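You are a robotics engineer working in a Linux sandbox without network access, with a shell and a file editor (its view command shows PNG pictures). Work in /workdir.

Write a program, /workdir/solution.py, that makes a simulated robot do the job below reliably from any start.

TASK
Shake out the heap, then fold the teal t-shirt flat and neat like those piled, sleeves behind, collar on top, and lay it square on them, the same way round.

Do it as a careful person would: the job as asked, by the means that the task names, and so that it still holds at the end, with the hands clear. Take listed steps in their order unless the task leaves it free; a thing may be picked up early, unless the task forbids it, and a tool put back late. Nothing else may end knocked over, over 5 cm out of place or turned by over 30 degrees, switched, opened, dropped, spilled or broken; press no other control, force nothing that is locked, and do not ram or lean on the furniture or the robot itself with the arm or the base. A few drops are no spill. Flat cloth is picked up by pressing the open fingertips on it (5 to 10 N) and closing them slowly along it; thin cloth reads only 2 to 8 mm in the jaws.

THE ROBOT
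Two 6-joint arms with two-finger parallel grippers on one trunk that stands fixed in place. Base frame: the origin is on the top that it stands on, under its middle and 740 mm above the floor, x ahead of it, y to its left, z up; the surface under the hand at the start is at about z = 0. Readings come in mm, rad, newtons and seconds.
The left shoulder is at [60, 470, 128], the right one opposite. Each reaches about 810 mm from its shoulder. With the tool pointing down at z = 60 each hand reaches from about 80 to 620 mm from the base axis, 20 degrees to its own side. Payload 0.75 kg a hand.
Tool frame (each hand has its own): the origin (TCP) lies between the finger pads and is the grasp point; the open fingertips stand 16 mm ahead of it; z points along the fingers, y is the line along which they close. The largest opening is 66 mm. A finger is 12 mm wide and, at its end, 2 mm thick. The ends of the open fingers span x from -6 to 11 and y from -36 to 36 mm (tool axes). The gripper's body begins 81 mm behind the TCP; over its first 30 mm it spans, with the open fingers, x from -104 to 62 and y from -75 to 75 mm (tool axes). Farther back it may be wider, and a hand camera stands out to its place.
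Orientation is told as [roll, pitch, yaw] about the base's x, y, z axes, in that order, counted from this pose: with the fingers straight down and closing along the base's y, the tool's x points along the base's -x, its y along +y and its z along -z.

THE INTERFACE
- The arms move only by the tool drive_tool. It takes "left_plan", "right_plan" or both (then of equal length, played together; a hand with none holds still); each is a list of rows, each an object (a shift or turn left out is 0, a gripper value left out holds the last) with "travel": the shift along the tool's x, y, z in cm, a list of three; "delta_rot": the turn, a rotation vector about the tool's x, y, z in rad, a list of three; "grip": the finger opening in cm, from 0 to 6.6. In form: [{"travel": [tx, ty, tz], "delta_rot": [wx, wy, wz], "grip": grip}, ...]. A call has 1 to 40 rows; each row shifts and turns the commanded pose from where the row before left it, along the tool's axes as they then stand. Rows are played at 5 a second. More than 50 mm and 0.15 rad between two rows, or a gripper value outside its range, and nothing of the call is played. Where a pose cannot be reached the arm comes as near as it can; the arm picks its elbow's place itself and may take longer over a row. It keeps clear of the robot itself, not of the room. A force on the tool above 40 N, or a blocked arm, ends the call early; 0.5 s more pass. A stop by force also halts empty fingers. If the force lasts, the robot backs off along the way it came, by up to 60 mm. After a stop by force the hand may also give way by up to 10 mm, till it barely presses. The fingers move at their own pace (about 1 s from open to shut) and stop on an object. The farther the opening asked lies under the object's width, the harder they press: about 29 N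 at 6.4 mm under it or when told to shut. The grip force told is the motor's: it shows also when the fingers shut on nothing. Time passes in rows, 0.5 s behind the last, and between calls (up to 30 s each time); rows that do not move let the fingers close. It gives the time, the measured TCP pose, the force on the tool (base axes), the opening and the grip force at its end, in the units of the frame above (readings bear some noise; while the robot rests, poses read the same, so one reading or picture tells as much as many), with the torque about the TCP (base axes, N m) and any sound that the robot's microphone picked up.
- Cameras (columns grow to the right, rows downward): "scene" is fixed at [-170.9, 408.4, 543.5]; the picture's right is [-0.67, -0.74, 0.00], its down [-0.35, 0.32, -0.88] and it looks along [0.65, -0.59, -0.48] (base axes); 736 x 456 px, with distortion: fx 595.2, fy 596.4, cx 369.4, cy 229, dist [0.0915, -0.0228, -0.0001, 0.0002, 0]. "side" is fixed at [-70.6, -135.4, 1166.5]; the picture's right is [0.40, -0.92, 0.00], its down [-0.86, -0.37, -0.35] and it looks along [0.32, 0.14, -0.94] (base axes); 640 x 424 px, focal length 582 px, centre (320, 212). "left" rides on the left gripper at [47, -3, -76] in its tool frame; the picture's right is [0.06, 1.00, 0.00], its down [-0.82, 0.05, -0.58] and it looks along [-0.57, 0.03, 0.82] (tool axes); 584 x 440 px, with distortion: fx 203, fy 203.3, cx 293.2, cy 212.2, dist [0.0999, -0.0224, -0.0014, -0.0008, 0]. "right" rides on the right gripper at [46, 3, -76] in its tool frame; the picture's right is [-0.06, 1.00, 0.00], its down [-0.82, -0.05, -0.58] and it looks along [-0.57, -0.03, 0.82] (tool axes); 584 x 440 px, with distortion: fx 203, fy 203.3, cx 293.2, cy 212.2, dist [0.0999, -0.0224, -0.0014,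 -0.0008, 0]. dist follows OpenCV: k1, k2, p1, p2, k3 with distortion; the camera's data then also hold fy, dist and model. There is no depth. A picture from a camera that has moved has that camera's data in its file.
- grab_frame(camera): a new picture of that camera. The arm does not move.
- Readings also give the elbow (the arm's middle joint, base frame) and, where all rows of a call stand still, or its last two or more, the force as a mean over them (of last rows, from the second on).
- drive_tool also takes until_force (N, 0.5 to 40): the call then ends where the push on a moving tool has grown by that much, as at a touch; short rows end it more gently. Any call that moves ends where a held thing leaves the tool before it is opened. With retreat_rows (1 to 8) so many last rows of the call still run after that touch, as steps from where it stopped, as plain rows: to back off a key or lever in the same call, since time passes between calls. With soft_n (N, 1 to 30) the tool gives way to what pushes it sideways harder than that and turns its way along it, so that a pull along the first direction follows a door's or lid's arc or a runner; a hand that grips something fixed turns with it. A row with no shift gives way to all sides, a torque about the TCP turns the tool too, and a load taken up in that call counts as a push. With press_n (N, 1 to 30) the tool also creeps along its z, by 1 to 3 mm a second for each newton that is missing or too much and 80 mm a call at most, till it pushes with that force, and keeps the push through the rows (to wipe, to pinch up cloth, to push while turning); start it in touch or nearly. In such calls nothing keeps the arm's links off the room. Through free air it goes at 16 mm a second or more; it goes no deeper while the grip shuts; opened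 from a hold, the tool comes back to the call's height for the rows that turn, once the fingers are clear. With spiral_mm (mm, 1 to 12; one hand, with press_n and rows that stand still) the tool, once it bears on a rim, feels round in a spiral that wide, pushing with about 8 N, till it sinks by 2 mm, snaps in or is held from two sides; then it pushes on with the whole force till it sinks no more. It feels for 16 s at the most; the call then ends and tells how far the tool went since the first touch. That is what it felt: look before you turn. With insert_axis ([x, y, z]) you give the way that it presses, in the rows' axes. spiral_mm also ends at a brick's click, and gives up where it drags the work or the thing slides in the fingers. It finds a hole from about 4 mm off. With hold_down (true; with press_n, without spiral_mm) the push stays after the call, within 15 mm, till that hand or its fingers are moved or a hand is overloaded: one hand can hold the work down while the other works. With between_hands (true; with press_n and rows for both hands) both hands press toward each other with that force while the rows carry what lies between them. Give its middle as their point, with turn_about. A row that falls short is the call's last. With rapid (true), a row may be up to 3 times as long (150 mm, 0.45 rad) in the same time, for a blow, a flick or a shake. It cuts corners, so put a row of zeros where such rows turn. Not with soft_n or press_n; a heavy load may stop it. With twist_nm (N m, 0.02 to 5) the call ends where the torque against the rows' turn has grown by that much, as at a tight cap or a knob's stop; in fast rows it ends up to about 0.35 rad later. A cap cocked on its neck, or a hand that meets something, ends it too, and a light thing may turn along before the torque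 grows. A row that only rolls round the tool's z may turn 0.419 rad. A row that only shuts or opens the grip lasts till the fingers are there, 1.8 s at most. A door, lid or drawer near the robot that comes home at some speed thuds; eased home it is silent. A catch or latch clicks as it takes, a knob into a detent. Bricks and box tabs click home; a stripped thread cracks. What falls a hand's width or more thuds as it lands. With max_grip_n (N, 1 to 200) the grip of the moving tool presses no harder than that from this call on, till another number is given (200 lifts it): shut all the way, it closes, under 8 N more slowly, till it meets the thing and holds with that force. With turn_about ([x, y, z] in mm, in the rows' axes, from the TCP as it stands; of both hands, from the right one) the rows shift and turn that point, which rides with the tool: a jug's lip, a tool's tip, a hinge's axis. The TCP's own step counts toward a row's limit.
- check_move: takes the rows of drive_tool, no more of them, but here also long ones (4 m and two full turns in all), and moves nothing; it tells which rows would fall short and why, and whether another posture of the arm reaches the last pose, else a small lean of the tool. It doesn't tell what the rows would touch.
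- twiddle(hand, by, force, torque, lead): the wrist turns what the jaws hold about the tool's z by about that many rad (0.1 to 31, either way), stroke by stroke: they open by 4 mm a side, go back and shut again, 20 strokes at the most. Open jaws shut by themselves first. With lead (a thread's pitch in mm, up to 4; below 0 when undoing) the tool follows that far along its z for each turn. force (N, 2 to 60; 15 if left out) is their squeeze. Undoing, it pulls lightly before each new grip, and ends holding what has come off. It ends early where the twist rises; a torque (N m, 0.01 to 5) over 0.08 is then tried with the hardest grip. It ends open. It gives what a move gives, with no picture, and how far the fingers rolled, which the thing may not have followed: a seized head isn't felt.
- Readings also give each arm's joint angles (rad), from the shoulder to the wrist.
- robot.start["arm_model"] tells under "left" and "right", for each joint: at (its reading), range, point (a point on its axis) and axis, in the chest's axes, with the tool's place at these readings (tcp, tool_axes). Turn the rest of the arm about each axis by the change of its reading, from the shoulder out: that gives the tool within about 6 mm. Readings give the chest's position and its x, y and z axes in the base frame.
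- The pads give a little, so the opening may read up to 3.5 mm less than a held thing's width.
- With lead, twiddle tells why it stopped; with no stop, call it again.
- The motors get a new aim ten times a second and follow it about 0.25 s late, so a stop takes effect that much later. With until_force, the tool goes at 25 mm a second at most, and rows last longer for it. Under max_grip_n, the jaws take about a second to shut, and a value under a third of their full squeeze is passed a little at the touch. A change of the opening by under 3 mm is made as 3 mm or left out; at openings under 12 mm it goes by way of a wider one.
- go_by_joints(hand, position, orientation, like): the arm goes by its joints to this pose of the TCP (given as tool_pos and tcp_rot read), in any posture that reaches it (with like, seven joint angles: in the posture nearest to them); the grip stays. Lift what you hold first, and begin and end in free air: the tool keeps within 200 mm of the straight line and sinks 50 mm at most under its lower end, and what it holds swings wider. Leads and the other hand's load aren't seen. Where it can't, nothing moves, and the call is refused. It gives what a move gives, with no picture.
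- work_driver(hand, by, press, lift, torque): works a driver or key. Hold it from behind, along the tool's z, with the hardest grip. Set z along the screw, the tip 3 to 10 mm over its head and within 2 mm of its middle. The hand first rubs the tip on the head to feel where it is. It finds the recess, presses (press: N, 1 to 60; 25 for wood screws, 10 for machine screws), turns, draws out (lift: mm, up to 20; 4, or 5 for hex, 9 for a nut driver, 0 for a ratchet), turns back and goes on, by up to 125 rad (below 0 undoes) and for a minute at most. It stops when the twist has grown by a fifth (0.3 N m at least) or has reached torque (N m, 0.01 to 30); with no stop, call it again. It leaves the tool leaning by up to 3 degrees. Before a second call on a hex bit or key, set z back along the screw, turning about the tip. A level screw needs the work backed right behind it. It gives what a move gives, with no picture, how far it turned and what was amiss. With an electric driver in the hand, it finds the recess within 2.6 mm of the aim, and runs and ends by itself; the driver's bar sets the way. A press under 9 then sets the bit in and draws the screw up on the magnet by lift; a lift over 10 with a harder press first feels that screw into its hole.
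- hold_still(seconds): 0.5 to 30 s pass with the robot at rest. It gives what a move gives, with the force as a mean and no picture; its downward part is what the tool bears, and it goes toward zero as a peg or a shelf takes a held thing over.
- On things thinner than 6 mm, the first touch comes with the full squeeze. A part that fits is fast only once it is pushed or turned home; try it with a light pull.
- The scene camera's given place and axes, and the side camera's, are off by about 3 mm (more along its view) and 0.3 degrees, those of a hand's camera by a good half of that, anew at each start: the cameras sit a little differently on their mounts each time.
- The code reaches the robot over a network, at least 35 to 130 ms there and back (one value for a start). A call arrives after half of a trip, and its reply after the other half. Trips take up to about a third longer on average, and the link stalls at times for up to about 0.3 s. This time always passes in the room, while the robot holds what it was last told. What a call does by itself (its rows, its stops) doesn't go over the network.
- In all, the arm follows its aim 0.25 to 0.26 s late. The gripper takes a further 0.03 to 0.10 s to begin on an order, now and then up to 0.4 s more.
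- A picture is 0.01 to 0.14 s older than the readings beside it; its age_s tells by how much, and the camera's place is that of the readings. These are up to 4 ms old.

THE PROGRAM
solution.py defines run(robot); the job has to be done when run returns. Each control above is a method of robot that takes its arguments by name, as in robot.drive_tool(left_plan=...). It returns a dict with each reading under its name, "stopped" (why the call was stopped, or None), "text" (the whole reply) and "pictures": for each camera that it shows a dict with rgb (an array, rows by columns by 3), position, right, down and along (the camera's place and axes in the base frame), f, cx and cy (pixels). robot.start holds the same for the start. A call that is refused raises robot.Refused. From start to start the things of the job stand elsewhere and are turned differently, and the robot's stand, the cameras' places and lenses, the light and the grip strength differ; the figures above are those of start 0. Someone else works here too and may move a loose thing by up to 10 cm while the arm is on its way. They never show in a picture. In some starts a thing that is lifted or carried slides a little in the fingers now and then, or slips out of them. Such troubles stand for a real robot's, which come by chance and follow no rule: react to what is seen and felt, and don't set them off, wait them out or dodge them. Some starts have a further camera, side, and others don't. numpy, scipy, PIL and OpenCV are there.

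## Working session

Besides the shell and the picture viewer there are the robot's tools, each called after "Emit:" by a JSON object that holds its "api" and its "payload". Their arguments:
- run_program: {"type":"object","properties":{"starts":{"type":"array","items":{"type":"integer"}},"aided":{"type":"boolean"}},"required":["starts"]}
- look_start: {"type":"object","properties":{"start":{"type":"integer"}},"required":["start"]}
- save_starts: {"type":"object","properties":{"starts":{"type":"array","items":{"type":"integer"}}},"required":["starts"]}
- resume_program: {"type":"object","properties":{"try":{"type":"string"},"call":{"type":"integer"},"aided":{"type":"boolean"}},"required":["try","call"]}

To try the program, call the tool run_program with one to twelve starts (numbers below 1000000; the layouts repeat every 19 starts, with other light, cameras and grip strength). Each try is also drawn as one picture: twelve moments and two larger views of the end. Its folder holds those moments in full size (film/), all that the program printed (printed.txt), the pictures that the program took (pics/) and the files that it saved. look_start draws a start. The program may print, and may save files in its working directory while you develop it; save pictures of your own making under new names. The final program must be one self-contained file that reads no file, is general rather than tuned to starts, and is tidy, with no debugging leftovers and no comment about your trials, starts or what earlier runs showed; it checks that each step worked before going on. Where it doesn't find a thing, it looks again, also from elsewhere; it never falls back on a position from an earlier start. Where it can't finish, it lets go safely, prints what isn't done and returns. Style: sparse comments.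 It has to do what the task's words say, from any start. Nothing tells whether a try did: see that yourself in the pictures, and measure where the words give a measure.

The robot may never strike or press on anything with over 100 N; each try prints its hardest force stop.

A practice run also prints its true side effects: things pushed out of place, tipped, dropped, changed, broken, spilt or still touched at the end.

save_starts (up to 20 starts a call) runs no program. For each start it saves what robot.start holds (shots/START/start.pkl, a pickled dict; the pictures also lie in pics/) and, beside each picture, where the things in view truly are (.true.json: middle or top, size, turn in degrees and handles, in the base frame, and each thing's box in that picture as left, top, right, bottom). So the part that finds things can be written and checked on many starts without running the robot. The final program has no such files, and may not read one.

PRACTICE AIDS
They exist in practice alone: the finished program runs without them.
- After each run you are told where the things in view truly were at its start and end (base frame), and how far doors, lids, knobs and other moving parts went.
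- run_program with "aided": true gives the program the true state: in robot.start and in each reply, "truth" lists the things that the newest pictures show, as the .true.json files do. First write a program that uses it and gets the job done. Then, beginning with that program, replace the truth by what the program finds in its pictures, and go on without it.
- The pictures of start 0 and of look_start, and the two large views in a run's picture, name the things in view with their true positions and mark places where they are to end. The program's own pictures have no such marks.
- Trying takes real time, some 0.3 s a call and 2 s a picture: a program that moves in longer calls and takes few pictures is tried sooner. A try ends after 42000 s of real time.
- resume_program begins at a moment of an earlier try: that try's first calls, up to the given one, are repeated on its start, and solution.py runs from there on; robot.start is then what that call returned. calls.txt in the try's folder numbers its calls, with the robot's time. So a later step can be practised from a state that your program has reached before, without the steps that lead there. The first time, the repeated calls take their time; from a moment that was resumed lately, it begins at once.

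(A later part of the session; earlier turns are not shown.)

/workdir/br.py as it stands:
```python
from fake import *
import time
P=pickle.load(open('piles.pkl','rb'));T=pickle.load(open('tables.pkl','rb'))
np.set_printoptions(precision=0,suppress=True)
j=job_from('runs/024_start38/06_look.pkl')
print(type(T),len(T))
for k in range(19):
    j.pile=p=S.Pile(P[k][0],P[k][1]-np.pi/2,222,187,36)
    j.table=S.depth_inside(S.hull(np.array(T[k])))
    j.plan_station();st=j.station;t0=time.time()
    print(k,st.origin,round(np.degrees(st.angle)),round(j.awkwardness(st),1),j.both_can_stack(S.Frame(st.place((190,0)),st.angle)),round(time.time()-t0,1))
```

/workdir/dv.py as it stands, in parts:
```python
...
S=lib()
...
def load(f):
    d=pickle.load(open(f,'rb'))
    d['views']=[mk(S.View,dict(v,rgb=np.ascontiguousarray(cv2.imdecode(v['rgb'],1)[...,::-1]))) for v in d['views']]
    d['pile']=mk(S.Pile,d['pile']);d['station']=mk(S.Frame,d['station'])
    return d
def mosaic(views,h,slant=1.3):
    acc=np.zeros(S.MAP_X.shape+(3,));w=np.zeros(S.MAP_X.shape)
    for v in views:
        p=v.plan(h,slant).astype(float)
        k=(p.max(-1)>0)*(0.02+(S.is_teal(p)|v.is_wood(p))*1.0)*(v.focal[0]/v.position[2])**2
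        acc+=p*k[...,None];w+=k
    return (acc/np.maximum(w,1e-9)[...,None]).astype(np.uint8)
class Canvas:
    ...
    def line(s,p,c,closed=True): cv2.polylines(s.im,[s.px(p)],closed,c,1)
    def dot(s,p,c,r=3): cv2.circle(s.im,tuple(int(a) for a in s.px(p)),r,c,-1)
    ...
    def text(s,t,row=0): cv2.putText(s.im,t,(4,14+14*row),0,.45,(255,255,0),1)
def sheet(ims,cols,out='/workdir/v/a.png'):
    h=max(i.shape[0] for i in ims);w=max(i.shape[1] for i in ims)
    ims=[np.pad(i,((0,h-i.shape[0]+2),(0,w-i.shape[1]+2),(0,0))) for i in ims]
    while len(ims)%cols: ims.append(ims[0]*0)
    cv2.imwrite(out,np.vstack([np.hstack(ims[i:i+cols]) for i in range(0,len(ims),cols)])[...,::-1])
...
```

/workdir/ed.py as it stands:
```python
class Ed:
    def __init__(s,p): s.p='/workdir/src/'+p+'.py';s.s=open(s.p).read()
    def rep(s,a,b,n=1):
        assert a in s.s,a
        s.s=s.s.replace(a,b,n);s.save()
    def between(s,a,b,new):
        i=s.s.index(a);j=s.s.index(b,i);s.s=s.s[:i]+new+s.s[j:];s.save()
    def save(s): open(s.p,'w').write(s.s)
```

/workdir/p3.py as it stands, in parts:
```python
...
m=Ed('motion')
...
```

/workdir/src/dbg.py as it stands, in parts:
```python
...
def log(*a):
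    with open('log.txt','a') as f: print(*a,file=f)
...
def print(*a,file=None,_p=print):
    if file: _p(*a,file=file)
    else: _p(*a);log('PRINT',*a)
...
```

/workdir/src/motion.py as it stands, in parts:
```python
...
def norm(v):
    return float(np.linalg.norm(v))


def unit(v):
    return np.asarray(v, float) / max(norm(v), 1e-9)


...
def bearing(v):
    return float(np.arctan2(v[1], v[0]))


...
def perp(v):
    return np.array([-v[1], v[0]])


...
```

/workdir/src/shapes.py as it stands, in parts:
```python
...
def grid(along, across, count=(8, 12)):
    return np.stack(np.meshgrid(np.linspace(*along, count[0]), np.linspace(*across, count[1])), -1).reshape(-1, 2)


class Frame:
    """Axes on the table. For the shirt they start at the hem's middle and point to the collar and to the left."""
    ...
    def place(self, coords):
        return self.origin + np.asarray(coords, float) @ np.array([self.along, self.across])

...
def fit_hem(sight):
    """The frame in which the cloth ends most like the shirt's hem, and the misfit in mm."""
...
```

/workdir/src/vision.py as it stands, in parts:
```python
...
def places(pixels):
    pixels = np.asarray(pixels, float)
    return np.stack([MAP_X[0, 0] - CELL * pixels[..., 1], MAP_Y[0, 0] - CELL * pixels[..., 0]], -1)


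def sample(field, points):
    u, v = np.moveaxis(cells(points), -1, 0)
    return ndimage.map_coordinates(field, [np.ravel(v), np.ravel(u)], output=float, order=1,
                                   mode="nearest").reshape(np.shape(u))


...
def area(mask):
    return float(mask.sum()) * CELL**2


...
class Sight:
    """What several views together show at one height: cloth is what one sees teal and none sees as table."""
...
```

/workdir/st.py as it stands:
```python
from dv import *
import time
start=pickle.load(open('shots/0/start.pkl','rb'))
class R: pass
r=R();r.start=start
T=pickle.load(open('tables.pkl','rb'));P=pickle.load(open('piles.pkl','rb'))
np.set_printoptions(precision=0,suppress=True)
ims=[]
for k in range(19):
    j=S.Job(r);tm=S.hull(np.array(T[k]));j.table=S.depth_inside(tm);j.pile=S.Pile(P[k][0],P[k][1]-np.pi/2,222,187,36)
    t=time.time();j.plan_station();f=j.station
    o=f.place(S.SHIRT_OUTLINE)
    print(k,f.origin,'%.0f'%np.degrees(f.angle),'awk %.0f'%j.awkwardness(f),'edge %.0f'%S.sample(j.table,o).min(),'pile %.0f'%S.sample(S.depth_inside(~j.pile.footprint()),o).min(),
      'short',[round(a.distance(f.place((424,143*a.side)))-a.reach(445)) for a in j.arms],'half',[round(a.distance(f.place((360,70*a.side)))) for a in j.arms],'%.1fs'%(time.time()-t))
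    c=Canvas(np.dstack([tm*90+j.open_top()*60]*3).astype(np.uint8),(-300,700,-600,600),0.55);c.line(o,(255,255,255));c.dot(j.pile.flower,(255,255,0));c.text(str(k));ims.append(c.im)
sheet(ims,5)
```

View /workdir/v/b.png

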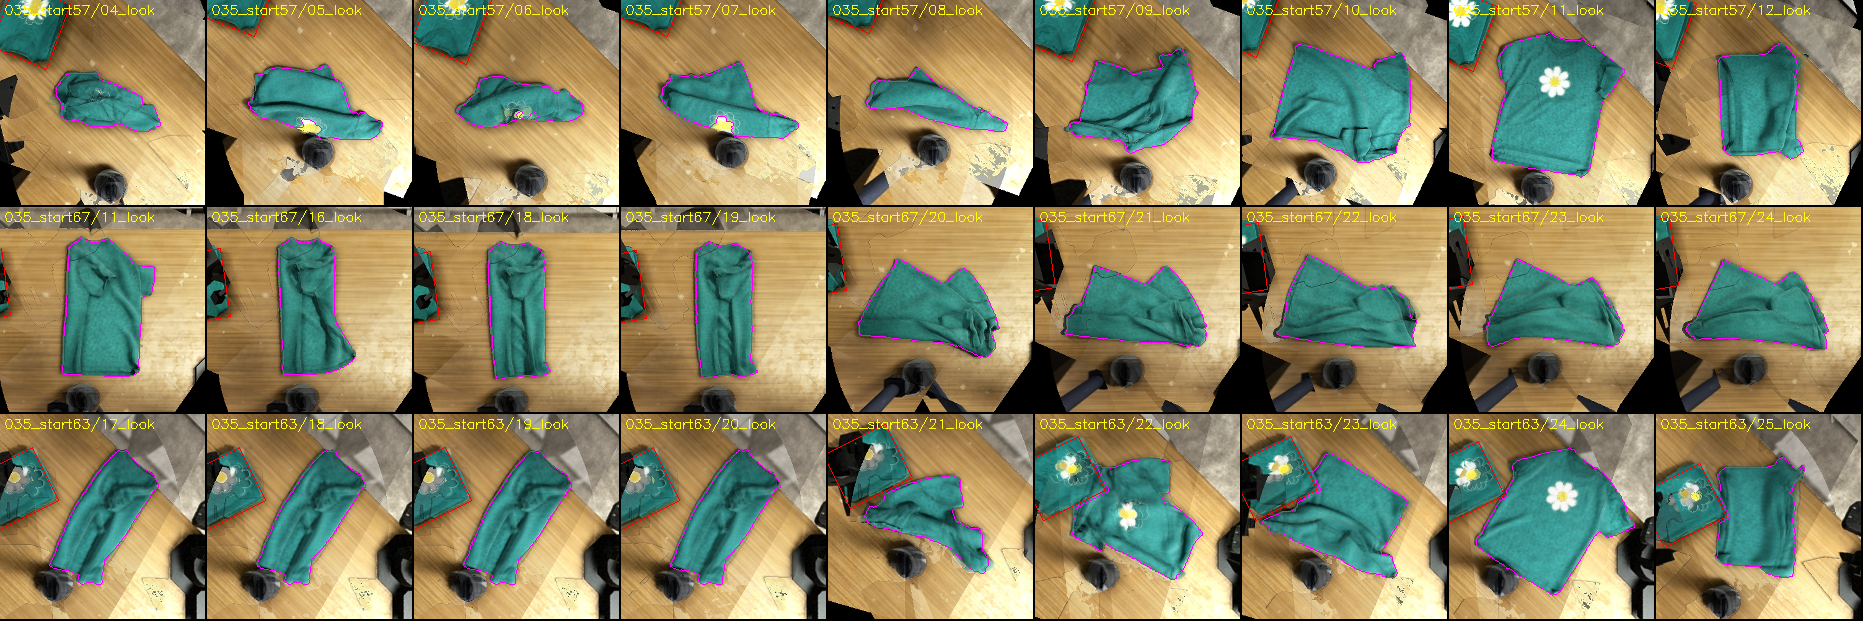

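View /workdir/v/a.png

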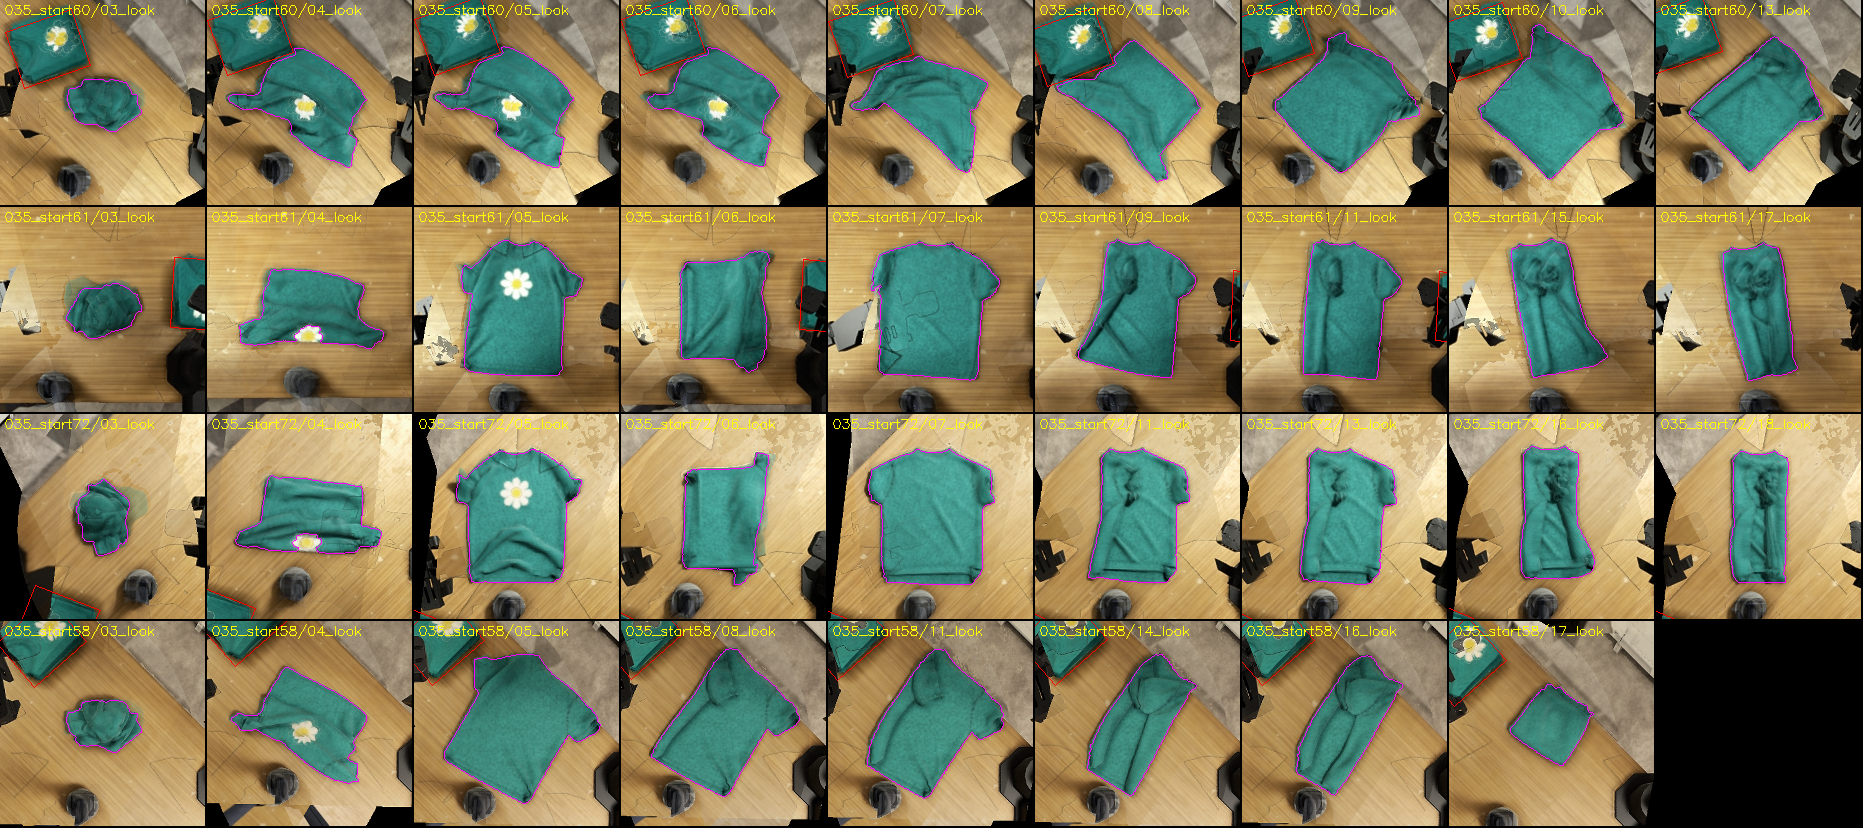

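```bash
cd /workdir; python - <<'E'
from ed import Ed
s=Ed('shapes')
s.rep('''class Pile(Frame):''','''def straight_edges(sight):
    """The ends of the cloth's edges that could be the hem, the likeliest first; the cloth lies right of each."""
    contours = cv2.findContours(sight.cloth.astype(np.uint8), cv2.RETR_EXTERNAL, cv2.CHAIN_APPROX_NONE)[0]
    rim = places(max(contours, key=len)[::-1, 0])
    chords = [np.roll(rim, shift, 0) - rim for shift in (22, -22)]
    angles = (np.arctan2(*chords[0].T[::-1]) - np.arctan2(*chords[1].T[::-1])) % (2 * np.pi)
    angles = 2 * np.pi - angles
    corners = np.flatnonzero((angles < 2.2) & (angles == ndimage.minimum_filter1d(angles, 21, mode="wrap")))
    found = []
    for i in corners:
        for j in corners:
            a, b = rim[i], rim[j]
            if 250 < norm(a - b) < 345:
                between = rim[np.arange(i, j + len(rim) * (j < i)) % len(rim)]
                inside = Frame(a, bearing(b - a)).place(grid((50, norm(a - b) - 50), (-25, -90)))
                misfit = (abs(norm(a - b) - 305) / 4 + abs((between - a) @ perp(unit(b - a))).mean()
                          + 6 * abs(angles[[i, j]] - 1.5).sum() + 30 * (sample(sight.depth, inside) < 0).mean())
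                found.append((misfit, a, b))
    return sorted(found, key=lambda edge: edge[0])


class Pile(Frame):''')
E
cat > se.py <<'E'
from dv import *
from multiprocessing import Pool
fs=[]
for r in sorted(glob.glob('runs/0[23]*_start*')):
    if not os.path.exists(r+'/log.txt') or not (r[5:8] in('021','024','035')): continue
    last=None;n=0
    for l in open(r+'/log.txt'):
        if l.startswith('  dump') and ' look ' in l: last=f'{r}/{int(l.split()[1]):02d}_look.pkl'
        if l.startswith('> spread'):
            n+=1
            if n>1: fs.append(last)
def one(f):
    d=load(f);s=S.Sight(d['views'],3.,d['pile']);m=s.points.mean(0)
    c=Canvas(mosaic(d['views'],3.),(m[0]-290,m[0]+290,m[1]-290,m[1]+290),0.72)
    e=S.straight_edges(s)
    for (k,a,b),col in zip(e[:2],((255,0,0),(255,255,255))): c.line(np.array([a,b]),col);c.dot(a,col)
    c.text(f[5:-9]);c.text(' '.join('%.0f'%x[0] for x in e[:3])+' | %.1f'%S.fit_hem(s)[1]+' A%.0f'%(S.area(s.cloth)/1000),1);return c.im
print(len(fs));sheet(Pool(2).map(one,fs[-45:]),9)
E
python se.py
```

```text
49
```

View /workdir/v/a.png

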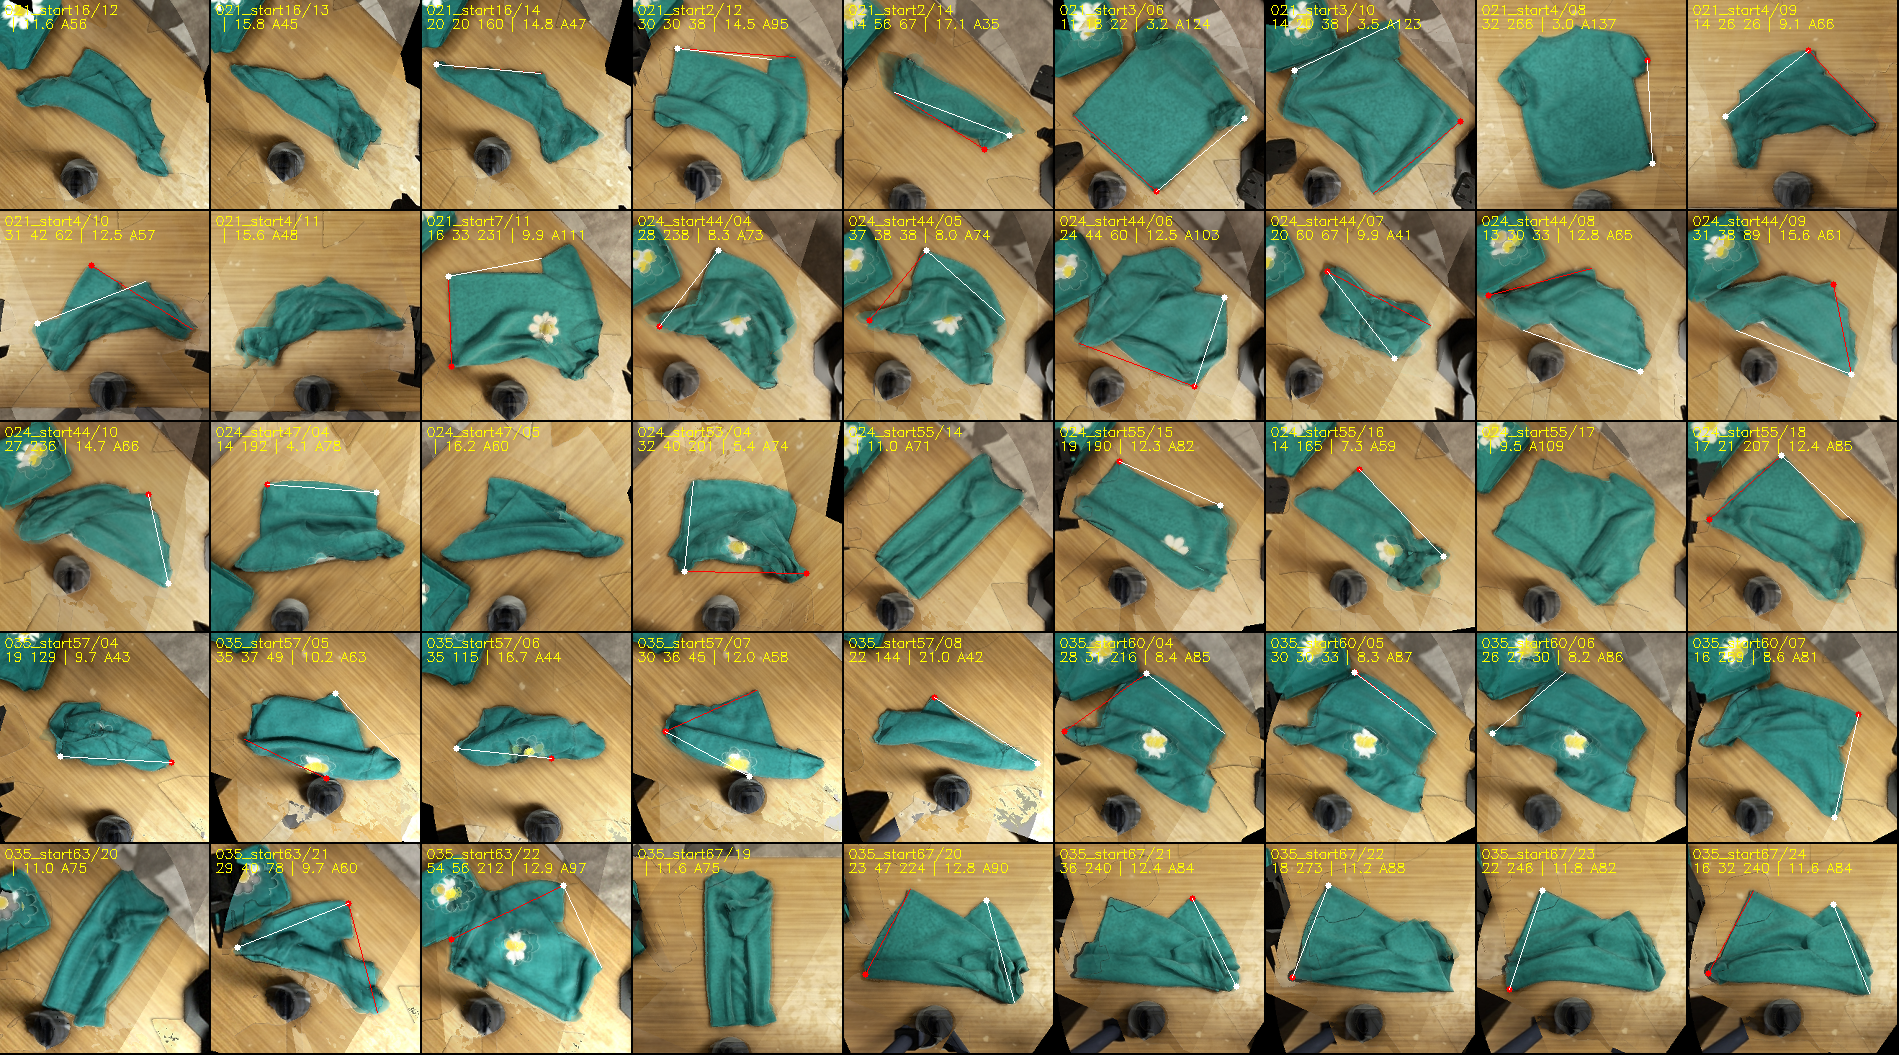

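```bash
cd /workdir; python st.py; grep -h "^pile" runs/035_*/log.txt | cut -c1-110;  grep "< strip_frame" runs/035_*/log.txt | cut -c1-110; grep -A8 "> fold_half" runs/035_start63/log.txt | cut -c1-170 | head -12
```

```text
0 [65. 13.] -14 awk 9 edge 10 pile 14 short [-108, -274] half [604, 470] 0.4s
1 [ 58. -19.] -27 awk 16 edge -4 pile 14 short [-17, -388] half [687, 365] 0.3s
2 [65. -5.] -28 awk 17 edge -27 pile 14 short [-16, -386] half [685, 370] 0.3s
3 [ 97. -19.] -45 awk 88 edge -60 pile 14 short [90, -484] half [773, 283] 0.3s
4 [ 82. -21.] -3 awk 8 edge 139 pile 118 short [-143, -200] half [582, 525] 0.4s
5 [60. -6.] -6 awk 7 edge 8 pile 16 short [-148, -232] half [574, 501] 0.3s
6 [ 37. -53.] -32 awk 50 edge -31 pile 14 short [27, -458] half [730, 294] 0.3s
7 [60. -0.] -6 awk 6 edge 7 pile 14 short [-155, -227] half [568, 507] 0.2s
8 [67. -3.] -28 awk 17 edge -24 pile 15 short [-17, -385] half [684, 372] 0.3s
9 [116. -75.] 4 awk 13 edge 22 pile 34 short [-127, -160] half [608, 548] 0.3s
10 [ 82. -20.] -3 awk 8 edge 37 pile 48 short [-143, -201] half [583, 525] 0.3s
11 [83. -5.] 1 awk 8 edge 35 pile 58 short [-173, -170] half [553, 554] 0.3s
12 [60.  3.] -8 awk 7 edge 8 pile 15 short [-142, -240] half [578, 496] 0.3s
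13 [ 54. -30.] -38 awk 65 edge -41 pile 16 short [45, -477] half [739, 286] 0.3s
14 [ 82. -29.] -1 awk 8 edge 34 pile 48 short [-149, -194] half [579, 528] 0.3s
15 [ 83. -38.] 0 awk 8 edge 23 pile 147 short [-151, -191] half [579, 529] 0.3s
16 [66. -6.] -31 awk 22 edge -29 pile 15 short [-3, -404] half [696, 355] 0.2s
17 [66. -9.] -33 awk 28 edge -34 pile 14 short [9, -420] half [706, 341] 0.3s
18 [ 45. -43.] -29 awk 28 edge -36 pile 14 short [5, -423] half [710, 327] 0.3s
pile Pile([513.2 254.1],-20.7,224x193x35,fl [552.3 238.1]) station Frame([65.5 12.5],-14.3) (array([ 0.5,  0.1
pile Pile([522.5 135.1],-48.6,224x190x36,fl [552.9 105.4]) station Frame([ 61.5 -13.3],-29.1) (array([-0.7,  0
pile Pile([475.1 186.8],-44.6,223x190x37,fl [506.3 159.1]) station Frame([ 60.9 -13.8],-27.6) (array([ 0.6, -0
pile Pile([421.4  88.7],-70.8,225x190x37,fl [436.4  49.6]) station Frame([ 85.3 -15. ],-44.2) (array([ 0.2,  0
pile Pile([ 298.4 -474. ],176.8,225x188x36,fl [ 256.5 -471.8]) station Frame([ 82.4 -21.6],-2.8) (array([ 1. ,
pile Pile([274.4 275.4],14.0,220x183x37,fl [315.5 283.6]) station Frame([59.9 -3.1],-5.6) (array([-0.2,  0.3, 
pile Pile([306.2 132.6],-63.7,223x192x40,fl [324.4  94. ]) station Frame([ 28.9 -35.3],-33.9) (array([ 0.7, -0
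pile Pile([364.1 338.3],8.0,220x188x35,fl [406.1 343.2]) station Frame([ 82.4 -20.3],-2.7) (array([-1.4,  0.1,
pile Pile([255.7 297.8],-17.8,220x185x37,fl [295.4 284.1]) station Frame([60.5  4. ],-8.0) (array([-0.2,  0.6,
pile Pile([336.9 119.8],-30.6,222x191x38,fl [372.   96.4]) station Frame([ 54.5 -27.2],-38.3) (array([-0.8,  0
pile Pile([-133.1  263.2],68.8,225x189x39,fl [-118.1  300.7]) station Frame([ 82.8 -38. ],0.2) (array([ 0.3,  
pile Pile([299.5 147.8],-21.7,223x188x38,fl [337.5 130.2]) station Frame([ 44.3 -44.1],-28.7) (array([-1.4,  0
runs/035_start58/log.txt:< strip_frame Frame([69.5  0.2],-30.6)
runs/035_start59/log.txt:< strip_frame Frame([71.1  0.2],-33.7)
runs/035_start60/log.txt:< strip_frame Frame([ 89.9 -10.4],-40.0)
runs/035_start61/log.txt:< strip_frame Frame([ 92.5 -45.4],9.7)
runs/035_start62/log.txt:< strip_frame Frame([ 67.1 -13.2],4.2)
runs/035_start63/log.txt:< strip_frame Frame([ 30.7 -42.6],-30.9)
runs/035_start63/log.txt:< strip_frame Frame([ 30.4 -42.4],-31.0)
runs/035_start63/log.txt:< strip_frame Frame([ 30.6 -44. ],-31.0)
runs/035_start67/log.txt:< strip_frame Frame([ 84.4 -28.7],2.1)
runs/035_start69/log.txt:< strip_frame Frame([ 70.2 -13.5],5.5)
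runs/035_start70/log.txt:< strip_frame Frame([ 51.2 -34.3],-38.1)
runs/035_start72/log.txt:< strip_frame Frame([ 79.7 -24.9],-1.5)
runs/035_start75/log.txt:< strip_frame Frame([ 54.1 -50.4],-28.2)
> fold_half call 179 [Frame([ 30.7 -42.6],-30.9), 211.05]
< plan_grasps [{left:{yaw:-2.11, lean:[-0.4 -0.6], grip:45}}, 339.86]
< plan_grasps [{left:{yaw:-2.41, lean:[-0.4 -0.3], grip:40}}, 304.71]
< plan_grasps [{left:{yaw:-2.66, lean:[-0.4 -0.2], grip:40}}, 276.78]
< plan_grasps [{left:{yaw:-2.91, lean:[-0.5 -0.1], grip:40}}, 248.62]
< plan_grasps [{left:{yaw:-0.17, lean:[-0.5  0.1], grip:36}}, 263.81]
< plan_grasps [{right:{yaw:1.03, lean:[0.3 0.4], grip:45}}, 4.12]
> pinch call 179 [{left:G([71.6 14.5],-100,sp 0.0), right:G([   7.9 -118.6],-31,sp 0.0)}]
< plan_grasps [{left:{yaw:-0.17, lean:[-0.5  0.1], grip:36}, right:{yaw:1.03, lean:[0.3 0.4], grip:45}}, 268.69]
--
> fold_half call 184 [Frame([ 30.4 -42.4],-31.0), 211.05]
< plan_grasps [{left:{yaw:-2.11, lean:[-0.4 -0.6], grip:45}}, 340.73]
```

View /workdir/v/a.png

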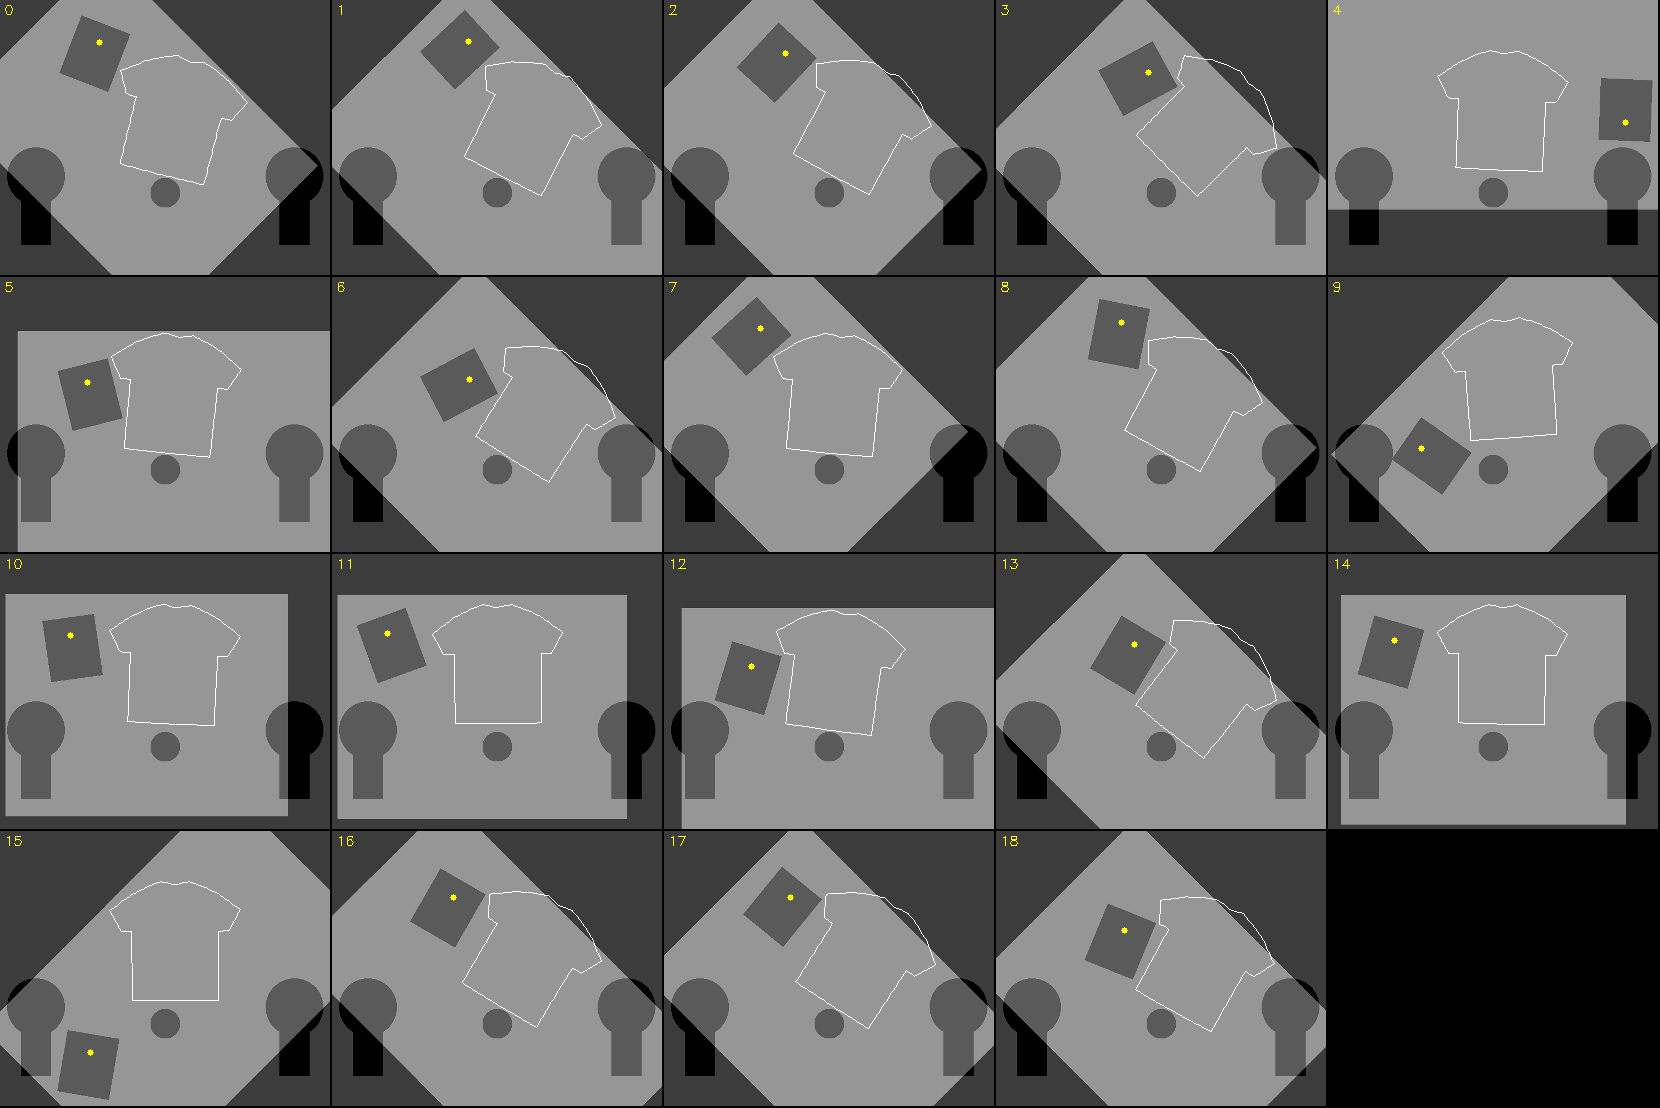

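```bash
cd /workdir; for s in 58 59 60 62 69 70 75; do echo == $s; awk '/^> stack/{f=1} f' runs/035_start$s/log.txt | grep -E "  go |pinch" | sed -n '1p;3,12p' | sed -E 's/real [0-9]+ //' | cut -c1-170; done; grep -A9 "> fold_half" runs/035_*/log.txt | grep "> pinch" | cut -c1-140
```

```text
== 58
> pinch call 180 [{left:G([273.  -58.1],-32,sp -0.3), right:G([ 211.4 -156.4],-32,sp -0.3)}]
  go 185 t238  | l [273. -58.  40.] e [ 3. -1.  5.] F [ 1. -2.  5.] o 44.9 | r [ 211. -156.   40.] e [1. 6. 6.] F [0. 0. 5.] o 44.4
  go 186 t240  | l [273. -58.  -3.] e [ 4. -5. 16.] F [ 2. -3. 12.] o 44.7 | r [ 211. -156.    4.] e [0. 1. 9.] F [-2.  0. 11.] o 44.4
  go 187 t242  | l [273. -58.  -3.] e [ 7. -5. 16.] F [-1.  3. 10.] o 6.4 | r [ 211. -156.    4.] e [3. 1. 9.] F [-1.  2.  8.] o 6.1
  go 188 t250  | l [479. 274. 292.] e [ 5. -4. -8.] F [23. -7. 12.] o 6.4 | r [391. 197. 292.] e [ 1. -4. -3.] F [ -9. -19.  -5.] o 5.8
  go 191 t254  | l [617. 115.  55.] e [ 1. -4.  2.] F [ 3. -2.  5.] o 6.1 | r [529.  39.  55.] e [-4.  4.  8.] F [2. 2. 6.] o 5.8
  go 192 t256  | l [633.  96. 165.] e [  1.  -0. -25.] F [ 1. -0. -6.] o 28.1 | r [545.  20. 165.] e [  0.  -5. -17.] F [ 9.  8. -4.] o 27.8
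  go 193 t260  | l [467. 332. 250.] e [ 5. -0. -7.] F [15. -2.  6.] o 66.1
  go 196 t263  | l [335. 140. 250.] e [-5. -0. -1.] F [-4. 11. -7.] o 66.1
  go 199 t266  | l [467. 332. 250.] e [-1.  1. -5.] F [-12.  -0.  -7.] o 66.1
  go 202 t271  | l [290. 410. 300.] e [ 6. -2. -1.] F [4. 0. 1.] o 66.1 | r [ 290. -410.  300.] e [3. 1. 2.] F [7. 4. 4.] o 27.8
== 59
> pinch call 161 [{left:G([262.6 -68.3],-35,sp -0.1), right:G([ 195.7 -163.1],-35,sp -0.1)}]
  go 166 t236  | l [263. -68.  40.] e [ 4. -3.  2.] F [ 3. -2.  4.] o 45.1 | r [ 196. -163.   40.] e [4. 2. 5.] F [0. 1. 5.] o 44.6
  go 167 t238  | l [263. -68.  -3.] e [ 3. -4. 14.] F [ 3. -2. 11.] o 44.6 | r [ 196. -163.    5.] e [5. 6. 9.] F [-2. -0. 11.] o 44.9
  go 168 t240  | l [263. -68.  -3.] e [ 4. -5. 14.] F [ 2. -2. 11.] o 7.4 | r [ 196. -163.    5.] e [3. 7. 9.] F [-1. -2.  6.] o 5.5
  go 169 t249  | l [416. 321. 293.] e [-2. -1. -6.] F [18. -3.  8.] o 6.9 | r [337. 236. 293.] e [ 1.  1. -7.] F [ -5. -16.  -3.] o 4.8
  go 172 t253  | l [570. 177.  56.] e [-3. -2.  5.] F [-7.  3.  4.] o 6.9 | r [490.  92.  56.] e [-6.  5.  6.] F [-15. -15.   1.] o 5.1
  go 173 t255  | l [588. 160. 166.] e [ -2.   1. -15.] F [19. -9.  2.] o 27.8 | r [508.  75. 166.] e [ -4.   4. -26.] F [ 9.  8. -3.] o 28.1
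  go 174 t258  | l [415. 360. 250.] e [-5.  1. -2.] F [12. -1.  6.] o 65.8
  go 177 t262  | l [344. 147. 250.] e [ 1.  2. -1.] F [-6. 12. -8.] o 65.8
  go 180 t266  | l [471. 343. 250.] e [-2. -2. -3.] F [-14.   1.  -8.] o 65.8
  go 183 t272  | l [290. 410. 300.] e [ 7.  0. -2.] F [ 7. -1.  5.] o 65.8 | r [ 290. -410.  300.] e [1. 1. 2.] F [8. 2. 5.] o 28.1
== 60
> pinch call 317 [{left:G([237.1 -88.7],-37,sp -0.6), right:G([ 168.1 -182. ],-37,sp -0.6)}]
  go 322 t431  | l [237. -89.  40.] e [-1.  2. -6.] F [ 1. -0.  4.] o 45.1 | r [ 168. -182.   40.] e [-11.   7. -11.] F [1. 1. 4.] o 45.1
  go 323 t432  | l [237. -89.  -3.] e [ 1. -6. 14.] F [-0.  2. 17.] o 44.2 | r [ 168. -182.    5.] e [-3. 14.  7.] F [-8. -5. 25.] o 44.8
  go 324 t434  | l [237. -89.  -3.] e [ 5. -6. 14.] F [-1.  3. 16.] o 5.6 | r [ 168. -182.    5.] e [ 6. 11.  5.] F [-1. -6. 22.] o 0.0
  go 325 t436  | r [ 168. -182.   60.] e [ -2.  -4. -18.] F [ 0.  1. -8.] o 45.4
  go 326 t436  | r [ 175. -185.   40.] e [-3.  4. -8.] F [-0.  1.  6.] o 45.4
  go 327 t438  | r [ 175. -185.    5.] e [ 4. 12. 10.] F [-9. -6. 28.] o 45.4
  go 328 t440  | r [ 175. -185.    5.] e [11.  8.  8.] F [-1. -8. 20.] o 0.0
  go 329 t441  | r [ 175. -185.   60.] e [  1.  -7. -16.] F [-0.  1. -8.] o 45.4
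  go 330 t442  | r [ 181. -187.   40.] e [ 0. -1. -6.] F [-0.  2.  6.] o 45.1
  go 331 t443  | r [ 181. -187.    5.] e [ 5. 11. 10.] F [-8. -6. 28.] o 45.4
== 62
> pinch call 193 [{left:G([273.1  61.7],3,sp 0.2), right:G([279.7 -54.1],3,sp 0.2)}]
  go 198 t230  | l [273.  62.  40.] e [ 1. -5. 10.] F [ 2. -1.  5.] o 44.6 | r [280. -54.  40.] e [ 2.  2. 11.] F [1. 1. 4.] o 44.4
  go 199 t231  | l [273.  62.   1.] e [ 0. -5. 12.] F [ 2. -1.  8.] o 44.6 | r [280. -54.   1.] e [-0.  3. 13.] F [ 1. -1.  9.] o 44.4
  go 200 t232  | l [273.  62.  -1.] e [ 0. -5. 13.] F [1. 0. 9.] o 44.6
  go 201 t233  | l [273.  62.  -4.] e [ 1. -6. 15.] F [-0.  2. 10.] o 44.4
  go 202 t236  | l [273.  62.  -4.] e [ 3. -5. 15.] F [ 2. -0. 10.] o 5.0 | r [280. -54.   1.] e [ 3.  3. 13.] F [ 0. -2.  7.] o 6.0
  go 203 t242  | l [131. 296. 291.] e [-0.  0.  3.] F [ 4. -7.  4.] o 4.8 | r [159. 184. 291.] e [-13.  -5.   4.] F [-1. -5. -0.] o 5.5
  go 206 t246  | l [334. 348.  54.] e [-9. -7.  2.] F [-10.   1.  10.] o 5.0 | r [363. 235.  54.] e [-16.   6.  11.] F [ -7. -11.   6.] o 5.5
  go 207 t254  | l [358. 354. 164.] e [-3. -2. -9.] F [ 1. -1. -6.] o 27.8 | r [387. 241. 164.] e [ -8.  -1. -17.] F [ 9.  9. -8.] o 28.6
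  go 208 t255  | l [232. 389. 250.] e [-1.  2. -2.] F [ 5. -0.  2.] o 66.0
  go 211 t259  | l [209. 243. 250.] e [-1.  2.  1.] F [-2.  6. -6.] o 66.0
== 69
> pinch call 193 [{left:G([286.2  70. ],6,sp -0.4), right:G([297.8 -45.4],6,sp -0.4)}]
  go 198 t244  | l [286.  70.  40.] e [-0. -4.  6.] F [ 2. -2.  4.] o 44.5 | r [298. -45.  40.] e [-1. -0.  6.] F [1. 1. 5.] o 44.5
  go 199 t245  | l [286.  70.   1.] e [ 1. -3. 11.] F [ 1. -1.  8.] o 44.5 | r [298. -45.  -0.] e [ 3.  4. 13.] F [-2. -2. 14.] o 44.5
  go 200 t246  | l [286.  70.  -1.] e [ 2. -4. 12.] F [-1.  1. 11.] o 44.5
  go 201 t249  | l [286.  70.  -1.] e [ 7. -4. 13.] F [-0.  1.  9.] o 6.5 | r [298. -45.  -0.] e [ 7.  4. 13.] F [ 2.  1. 12.] o 6.1
  go 202 t256  | l [145. 390. 292.] e [ 1. -0.  3.] F [ 2. -4.  6.] o 6.1 | r [111. 279. 292.] e [ 2. -3. -7.] F [  1. -15.  -3.] o 5.8
  go 205 t260  | l [346. 328.  55.] e [-4.  0.  3.] F [-11.   1.   2.] o 6.1 | r [311. 217.  55.] e [-13.   4.  10.] F [-6. -9.  7.] o 6.1
  go 206 t263  | l [369. 320. 165.] e [-1.  2. -6.] F [ 0. -1. -6.] o 28.2 | r [335. 210. 165.] e [  1.  -1. -26.] F [ 1.  2. -7.] o 27.9
  go 207 t265  | l [233. 391. 250.] e [2. 0. 2.] F [ 5. -2.  6.] o 66.0
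  go 210 t268  | l [195. 268. 250.] e [-2.  2. -1.] F [-1.  6. -8.] o 66.0
  go 213 t272  | l [263. 377. 250.] e [-1. -1. -2.] F [-5. -0. -7.] o 66.0
== 70
> pinch call 174 [{left:G([205.6 -89.6],-38,sp 0.1), right:G([ 133.5 -180.4],-38,sp 0.1)}]
  go 179 t240  | l [206. -90.  40.] e [ 1.  2. -1.] F [ 1. -3.  4.] o 45.0 | r [ 133. -180.   40.] e [ 4. -2.  1.] F [0. 1. 4.] o 45.0
  go 180 t241  | l [206. -90.  -3.] e [ 4. -6. 14.] F [ 4. -5. 18.] o 44.5 | r [ 133. -180.    6.] e [4. 4. 7.] F [-2. -4. 18.] o 45.3
  go 181 t244  | l [206. -90.  -3.] e [ 9. -6. 15.] F [ 4. -2. 16.] o 5.6 | r [ 133. -180.    6.] e [5. 4. 7.] F [-1. -4. 17.] o 6.7
  go 182 t250  | l [253. 239. 293.] e [ 2. -3. -2.] F [ 9. -6.  5.] o 4.6 | r [192. 140. 293.] e [ -3.   1. -12.] F [ -2. -18.  -9.] o 5.9
  go 185 t254  | l [432. 130.  56.] e [-1. -1.  4.] F [-19.  12.   6.] o 4.8 | r [372.  31.  56.] e [-11.   7.   4.] F [1. 3. 8.] o 5.9
  go 186 t256  | l [453. 117. 166.] e [  2.  -1. -13.] F [ 24. -14.   6.] o 27.8 | r [393.  18. 166.] e [ -3.  -1. -25.] F [ 3.  2. -5.] o 27.9
  go 187 t259  | l [321. 291. 250.] e [ 1. -3. -2.] F [ 9. -3.  6.] o 65.8
  go 190 t263  | l [234.  80. 250.] e [-3.  3. -4.] F [-2. 13. -6.] o 65.8
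  go 193 t267  | l [396. 240. 250.] e [ 1. -2. -3.] F [-12.   5.  -8.] o 65.8
  go 196 t273  | l [290. 410. 300.] e [ 3. -3.  0.] F [ 7. -2.  6.] o 65.8 | r [ 290. -410.  300.] e [-3.  3. -3.] F [ 3.  1. -2.] o 27.9
== 75
> pinch call 184 [{left:G([260.  -78.7],-32,sp 0.2), right:G([ 197.7 -176.6],-32,sp 0.2)}]
  go 189 t233  | l [260. -79.  40.] e [ 1.  4. -2.] F [ 1. -1.  4.] o 45.0 | r [ 198. -177.   40.] e [2. 0. 3.] F [0. 0. 5.] o 45.0
  go 190 t234  | l [260. -79.  -3.] e [ 4. -5. 15.] F [-2.  7. 16.] o 44.5 | r [ 198. -177.    5.] e [2. 3. 7.] F [-4. -1. 11.] o 45.2
  go 191 t237  | l [260. -79.  -3.] e [ 8. -7. 15.] F [ 0.  2. 15.] o 4.5 | r [ 198. -177.    5.] e [2. 4. 7.] F [-2. -1.  8.] o 5.8
  go 192 t244  | l [197. 251. 292.] e [ 1. -3. -2.] F [ 6. -6.  5.] o 3.8 | r [154. 143. 292.] e [-4. -1. -6.] F [ -3. -20. -11.] o 5.5
  go 195 t248  | l [392. 174.  55.] e [-3. -2. -0.] F [-13.   6.   2.] o 3.8 | r [350.  66.  55.] e [-7.  3.  5.] F [-5. -5.  7.] o 5.6
  go 196 t250  | l [415. 165. 165.] e [ -0.  -1. -16.] F [ 3. -2. -6.] o 27.8 | r [373.  57. 165.] e [ -1.  -1. -21.] F [ 1.  1. -5.] o 27.6
  go 197 t252  | l [279. 310. 250.] e [-0. -4. -2.] F [ 8. -2.  4.] o 65.8
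  go 200 t256  | l [205. 118. 250.] e [-1.  3. -3.] F [-3. 12. -7.] o 65.8
  go 203 t260  | l [352. 257. 250.] e [-1. -0. -1.] F [-9.  4. -6.] o 65.8
  go 206 t266  | l [290. 410. 300.] e [ 4. -2. -2.] F [ 7. -2.  5.] o 65.8 | r [ 290. -410.  300.] e [ 1.  1. -1.] F [6. 2. 3.] o 27.6
runs/035_start58/log.txt-> pinch call 157 [{left:G([98.1 40.5],-31,sp 0.0), right:G([ 36.  -69.2],1,sp 0.0)}]
runs/035_start59/log.txt-> pinch call 136 [{left:G([104.8  58. ],-34,sp 0.0), right:G([ 37.1 -75.4],-2,sp 0.0)}]
runs/035_start60/log.txt-> pinch call 290 [{left:G([133.5  36. ],-40,sp 0.0), right:G([ 58.3 -55.2],-40,sp 0.0)}]
runs/035_start61/log.txt-> pinch call 193 [{left:G([87.3 26.7],-36,sp 0.0), right:G([ 108.  -103.6],10,sp 0.0)}]
runs/035_start62/log.txt-> pinch call 169 [{left:G([66.3 41.5],4,sp 0.0), right:G([ 69.9 -66.7],4,sp 0.0)}]
runs/035_start63/log.txt-> pinch call 179 [{left:G([71.6 14.5],-100,sp 0.0), right:G([   7.9 -118.6],-31,sp 0.0)}]
runs/035_start63/log.txt-> pinch call 184 [{left:G([71.4 14.2],-100,sp 0.0), right:G([   7.9 -118.6],-31,sp 0.0)}]
runs/035_start63/log.txt-> pinch call 189 [{left:G([71.7 12.7],-100,sp 0.0), right:G([   8.6 -119.4],-31,sp 0.0)}]
runs/035_start67/log.txt-> pinch call 166 [{left:G([83.7 29.3],2,sp 0.0), right:G([ 91.9 -94.1],2,sp 0.0)}]
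runs/035_start69/log.txt-> pinch call 169 [{left:G([67.7 55.9],-26,sp 0.0), right:G([ 74.4 -71.6],6,sp 0.0)}]
runs/035_start70/log.txt-> pinch call 151 [{left:G([85.8 12.4],-55,sp 0.0), right:G([ 17.8 -98.1],-38,sp 0.0)}]
runs/035_start72/log.txt-> pinch call 197 [{left:G([83.9 32.8],-1,sp 0.0), right:G([ 83.8 -87.2],-1,sp 0.0)}]
runs/035_start75/log.txt-> pinch call 161 [{left:G([83.4 -0.1],-28,sp 0.0), right:G([  22.  -107.1],-28,sp 0.0)}]
```

```bash
cd /workdir; cat hm.py | head -50; ls runs/035_start72 | head -50; cat runs/035_start72/printed.txt | head -20; python br.py 2>&1 | head -30
```

```text
from dv import *
ims=[]
for f in [f for a in sys.argv[1:] for f in sorted(glob.glob('runs/'+a+'*.pkl'))]:
    d=load(f);s=S.Sight(d['views'],d['height'],d['pile']);m=s.points.mean(0)
    c=Canvas(mosaic(d['views'],3),(m[0]-290,m[0]+290,m[1]-290,m[1]+290),0.7);c.mask(s.cloth,(255,0,255))
    H=sorted(S.hems(s),key=lambda h:h[1])
    for (fr,e),col in zip(H[:2],((255,255,255),(255,0,0))): c.line(fr.place([(110,154),(0,154),(0,-154),(110,-154)]),col,False)
    c.text(f[14:-9]+' '+' '.join('%.1f'%e for _,e in H[:3]));ims.append(c.im)
sheet(ims,9)
01_close.pkl
02_survey.pkl
03_look.pkl
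04_look.pkl
05_look.pkl
06_look.pkl
07_look.pkl
08_hold.pkl
09_hold.pkl
10_hold.pkl
11_look.pkl
12_hold.pkl
13_look.pkl
14_hold.pkl
15_hold.pkl
16_look.pkl
17_hold.pkl
18_look.pkl
19_look.pkl
20_close.pkl
22_final.pkl
23_final.pkl
calls.txt
film
film.png
log.txt
p21_hang_scene.jpg
p21_hang_side.jpg
pics
printed.txt
solution.py
state.pkl
<class 'dict'> 19
0 [65. 13.] -14 9.2 False 0.3
1 [ 58. -19.] -27 16.1 True 0.1
2 [65. -5.] -28 17.2 True 0.2
3 [ 97. -19.] -45 87.8 True 0.1
4 [ 82. -21.] -3 8.2 False 2.2
5 [60. -6.] -6 6.9 True 0.1
6 [ 37. -53.] -32 50.4 True 0.1
7 [60. -0.] -6 6.2 False 1.0
8 [67. -3.] -28 17.0 True 0.1
9 [116. -75.] 4 13.2 False 0.1
10 [ 82. -20.] -3 8.2 False 0.6
11 [83. -5.] 1 8.2 False 0.8
12 [60.  3.] -8 6.9 True 0.1
13 [ 54. -30.] -38 64.6 True 0.1
14 [ 82. -29.] -1 8.2 False 1.6
15 [ 83. -38.] 0 8.3 False 0.3
16 [66. -6.] -31 22.4 True 0.1
17 [66. -9.] -33 28.1 True 0.1
18 [ 45. -43.] -29 27.5 True 0.1
```

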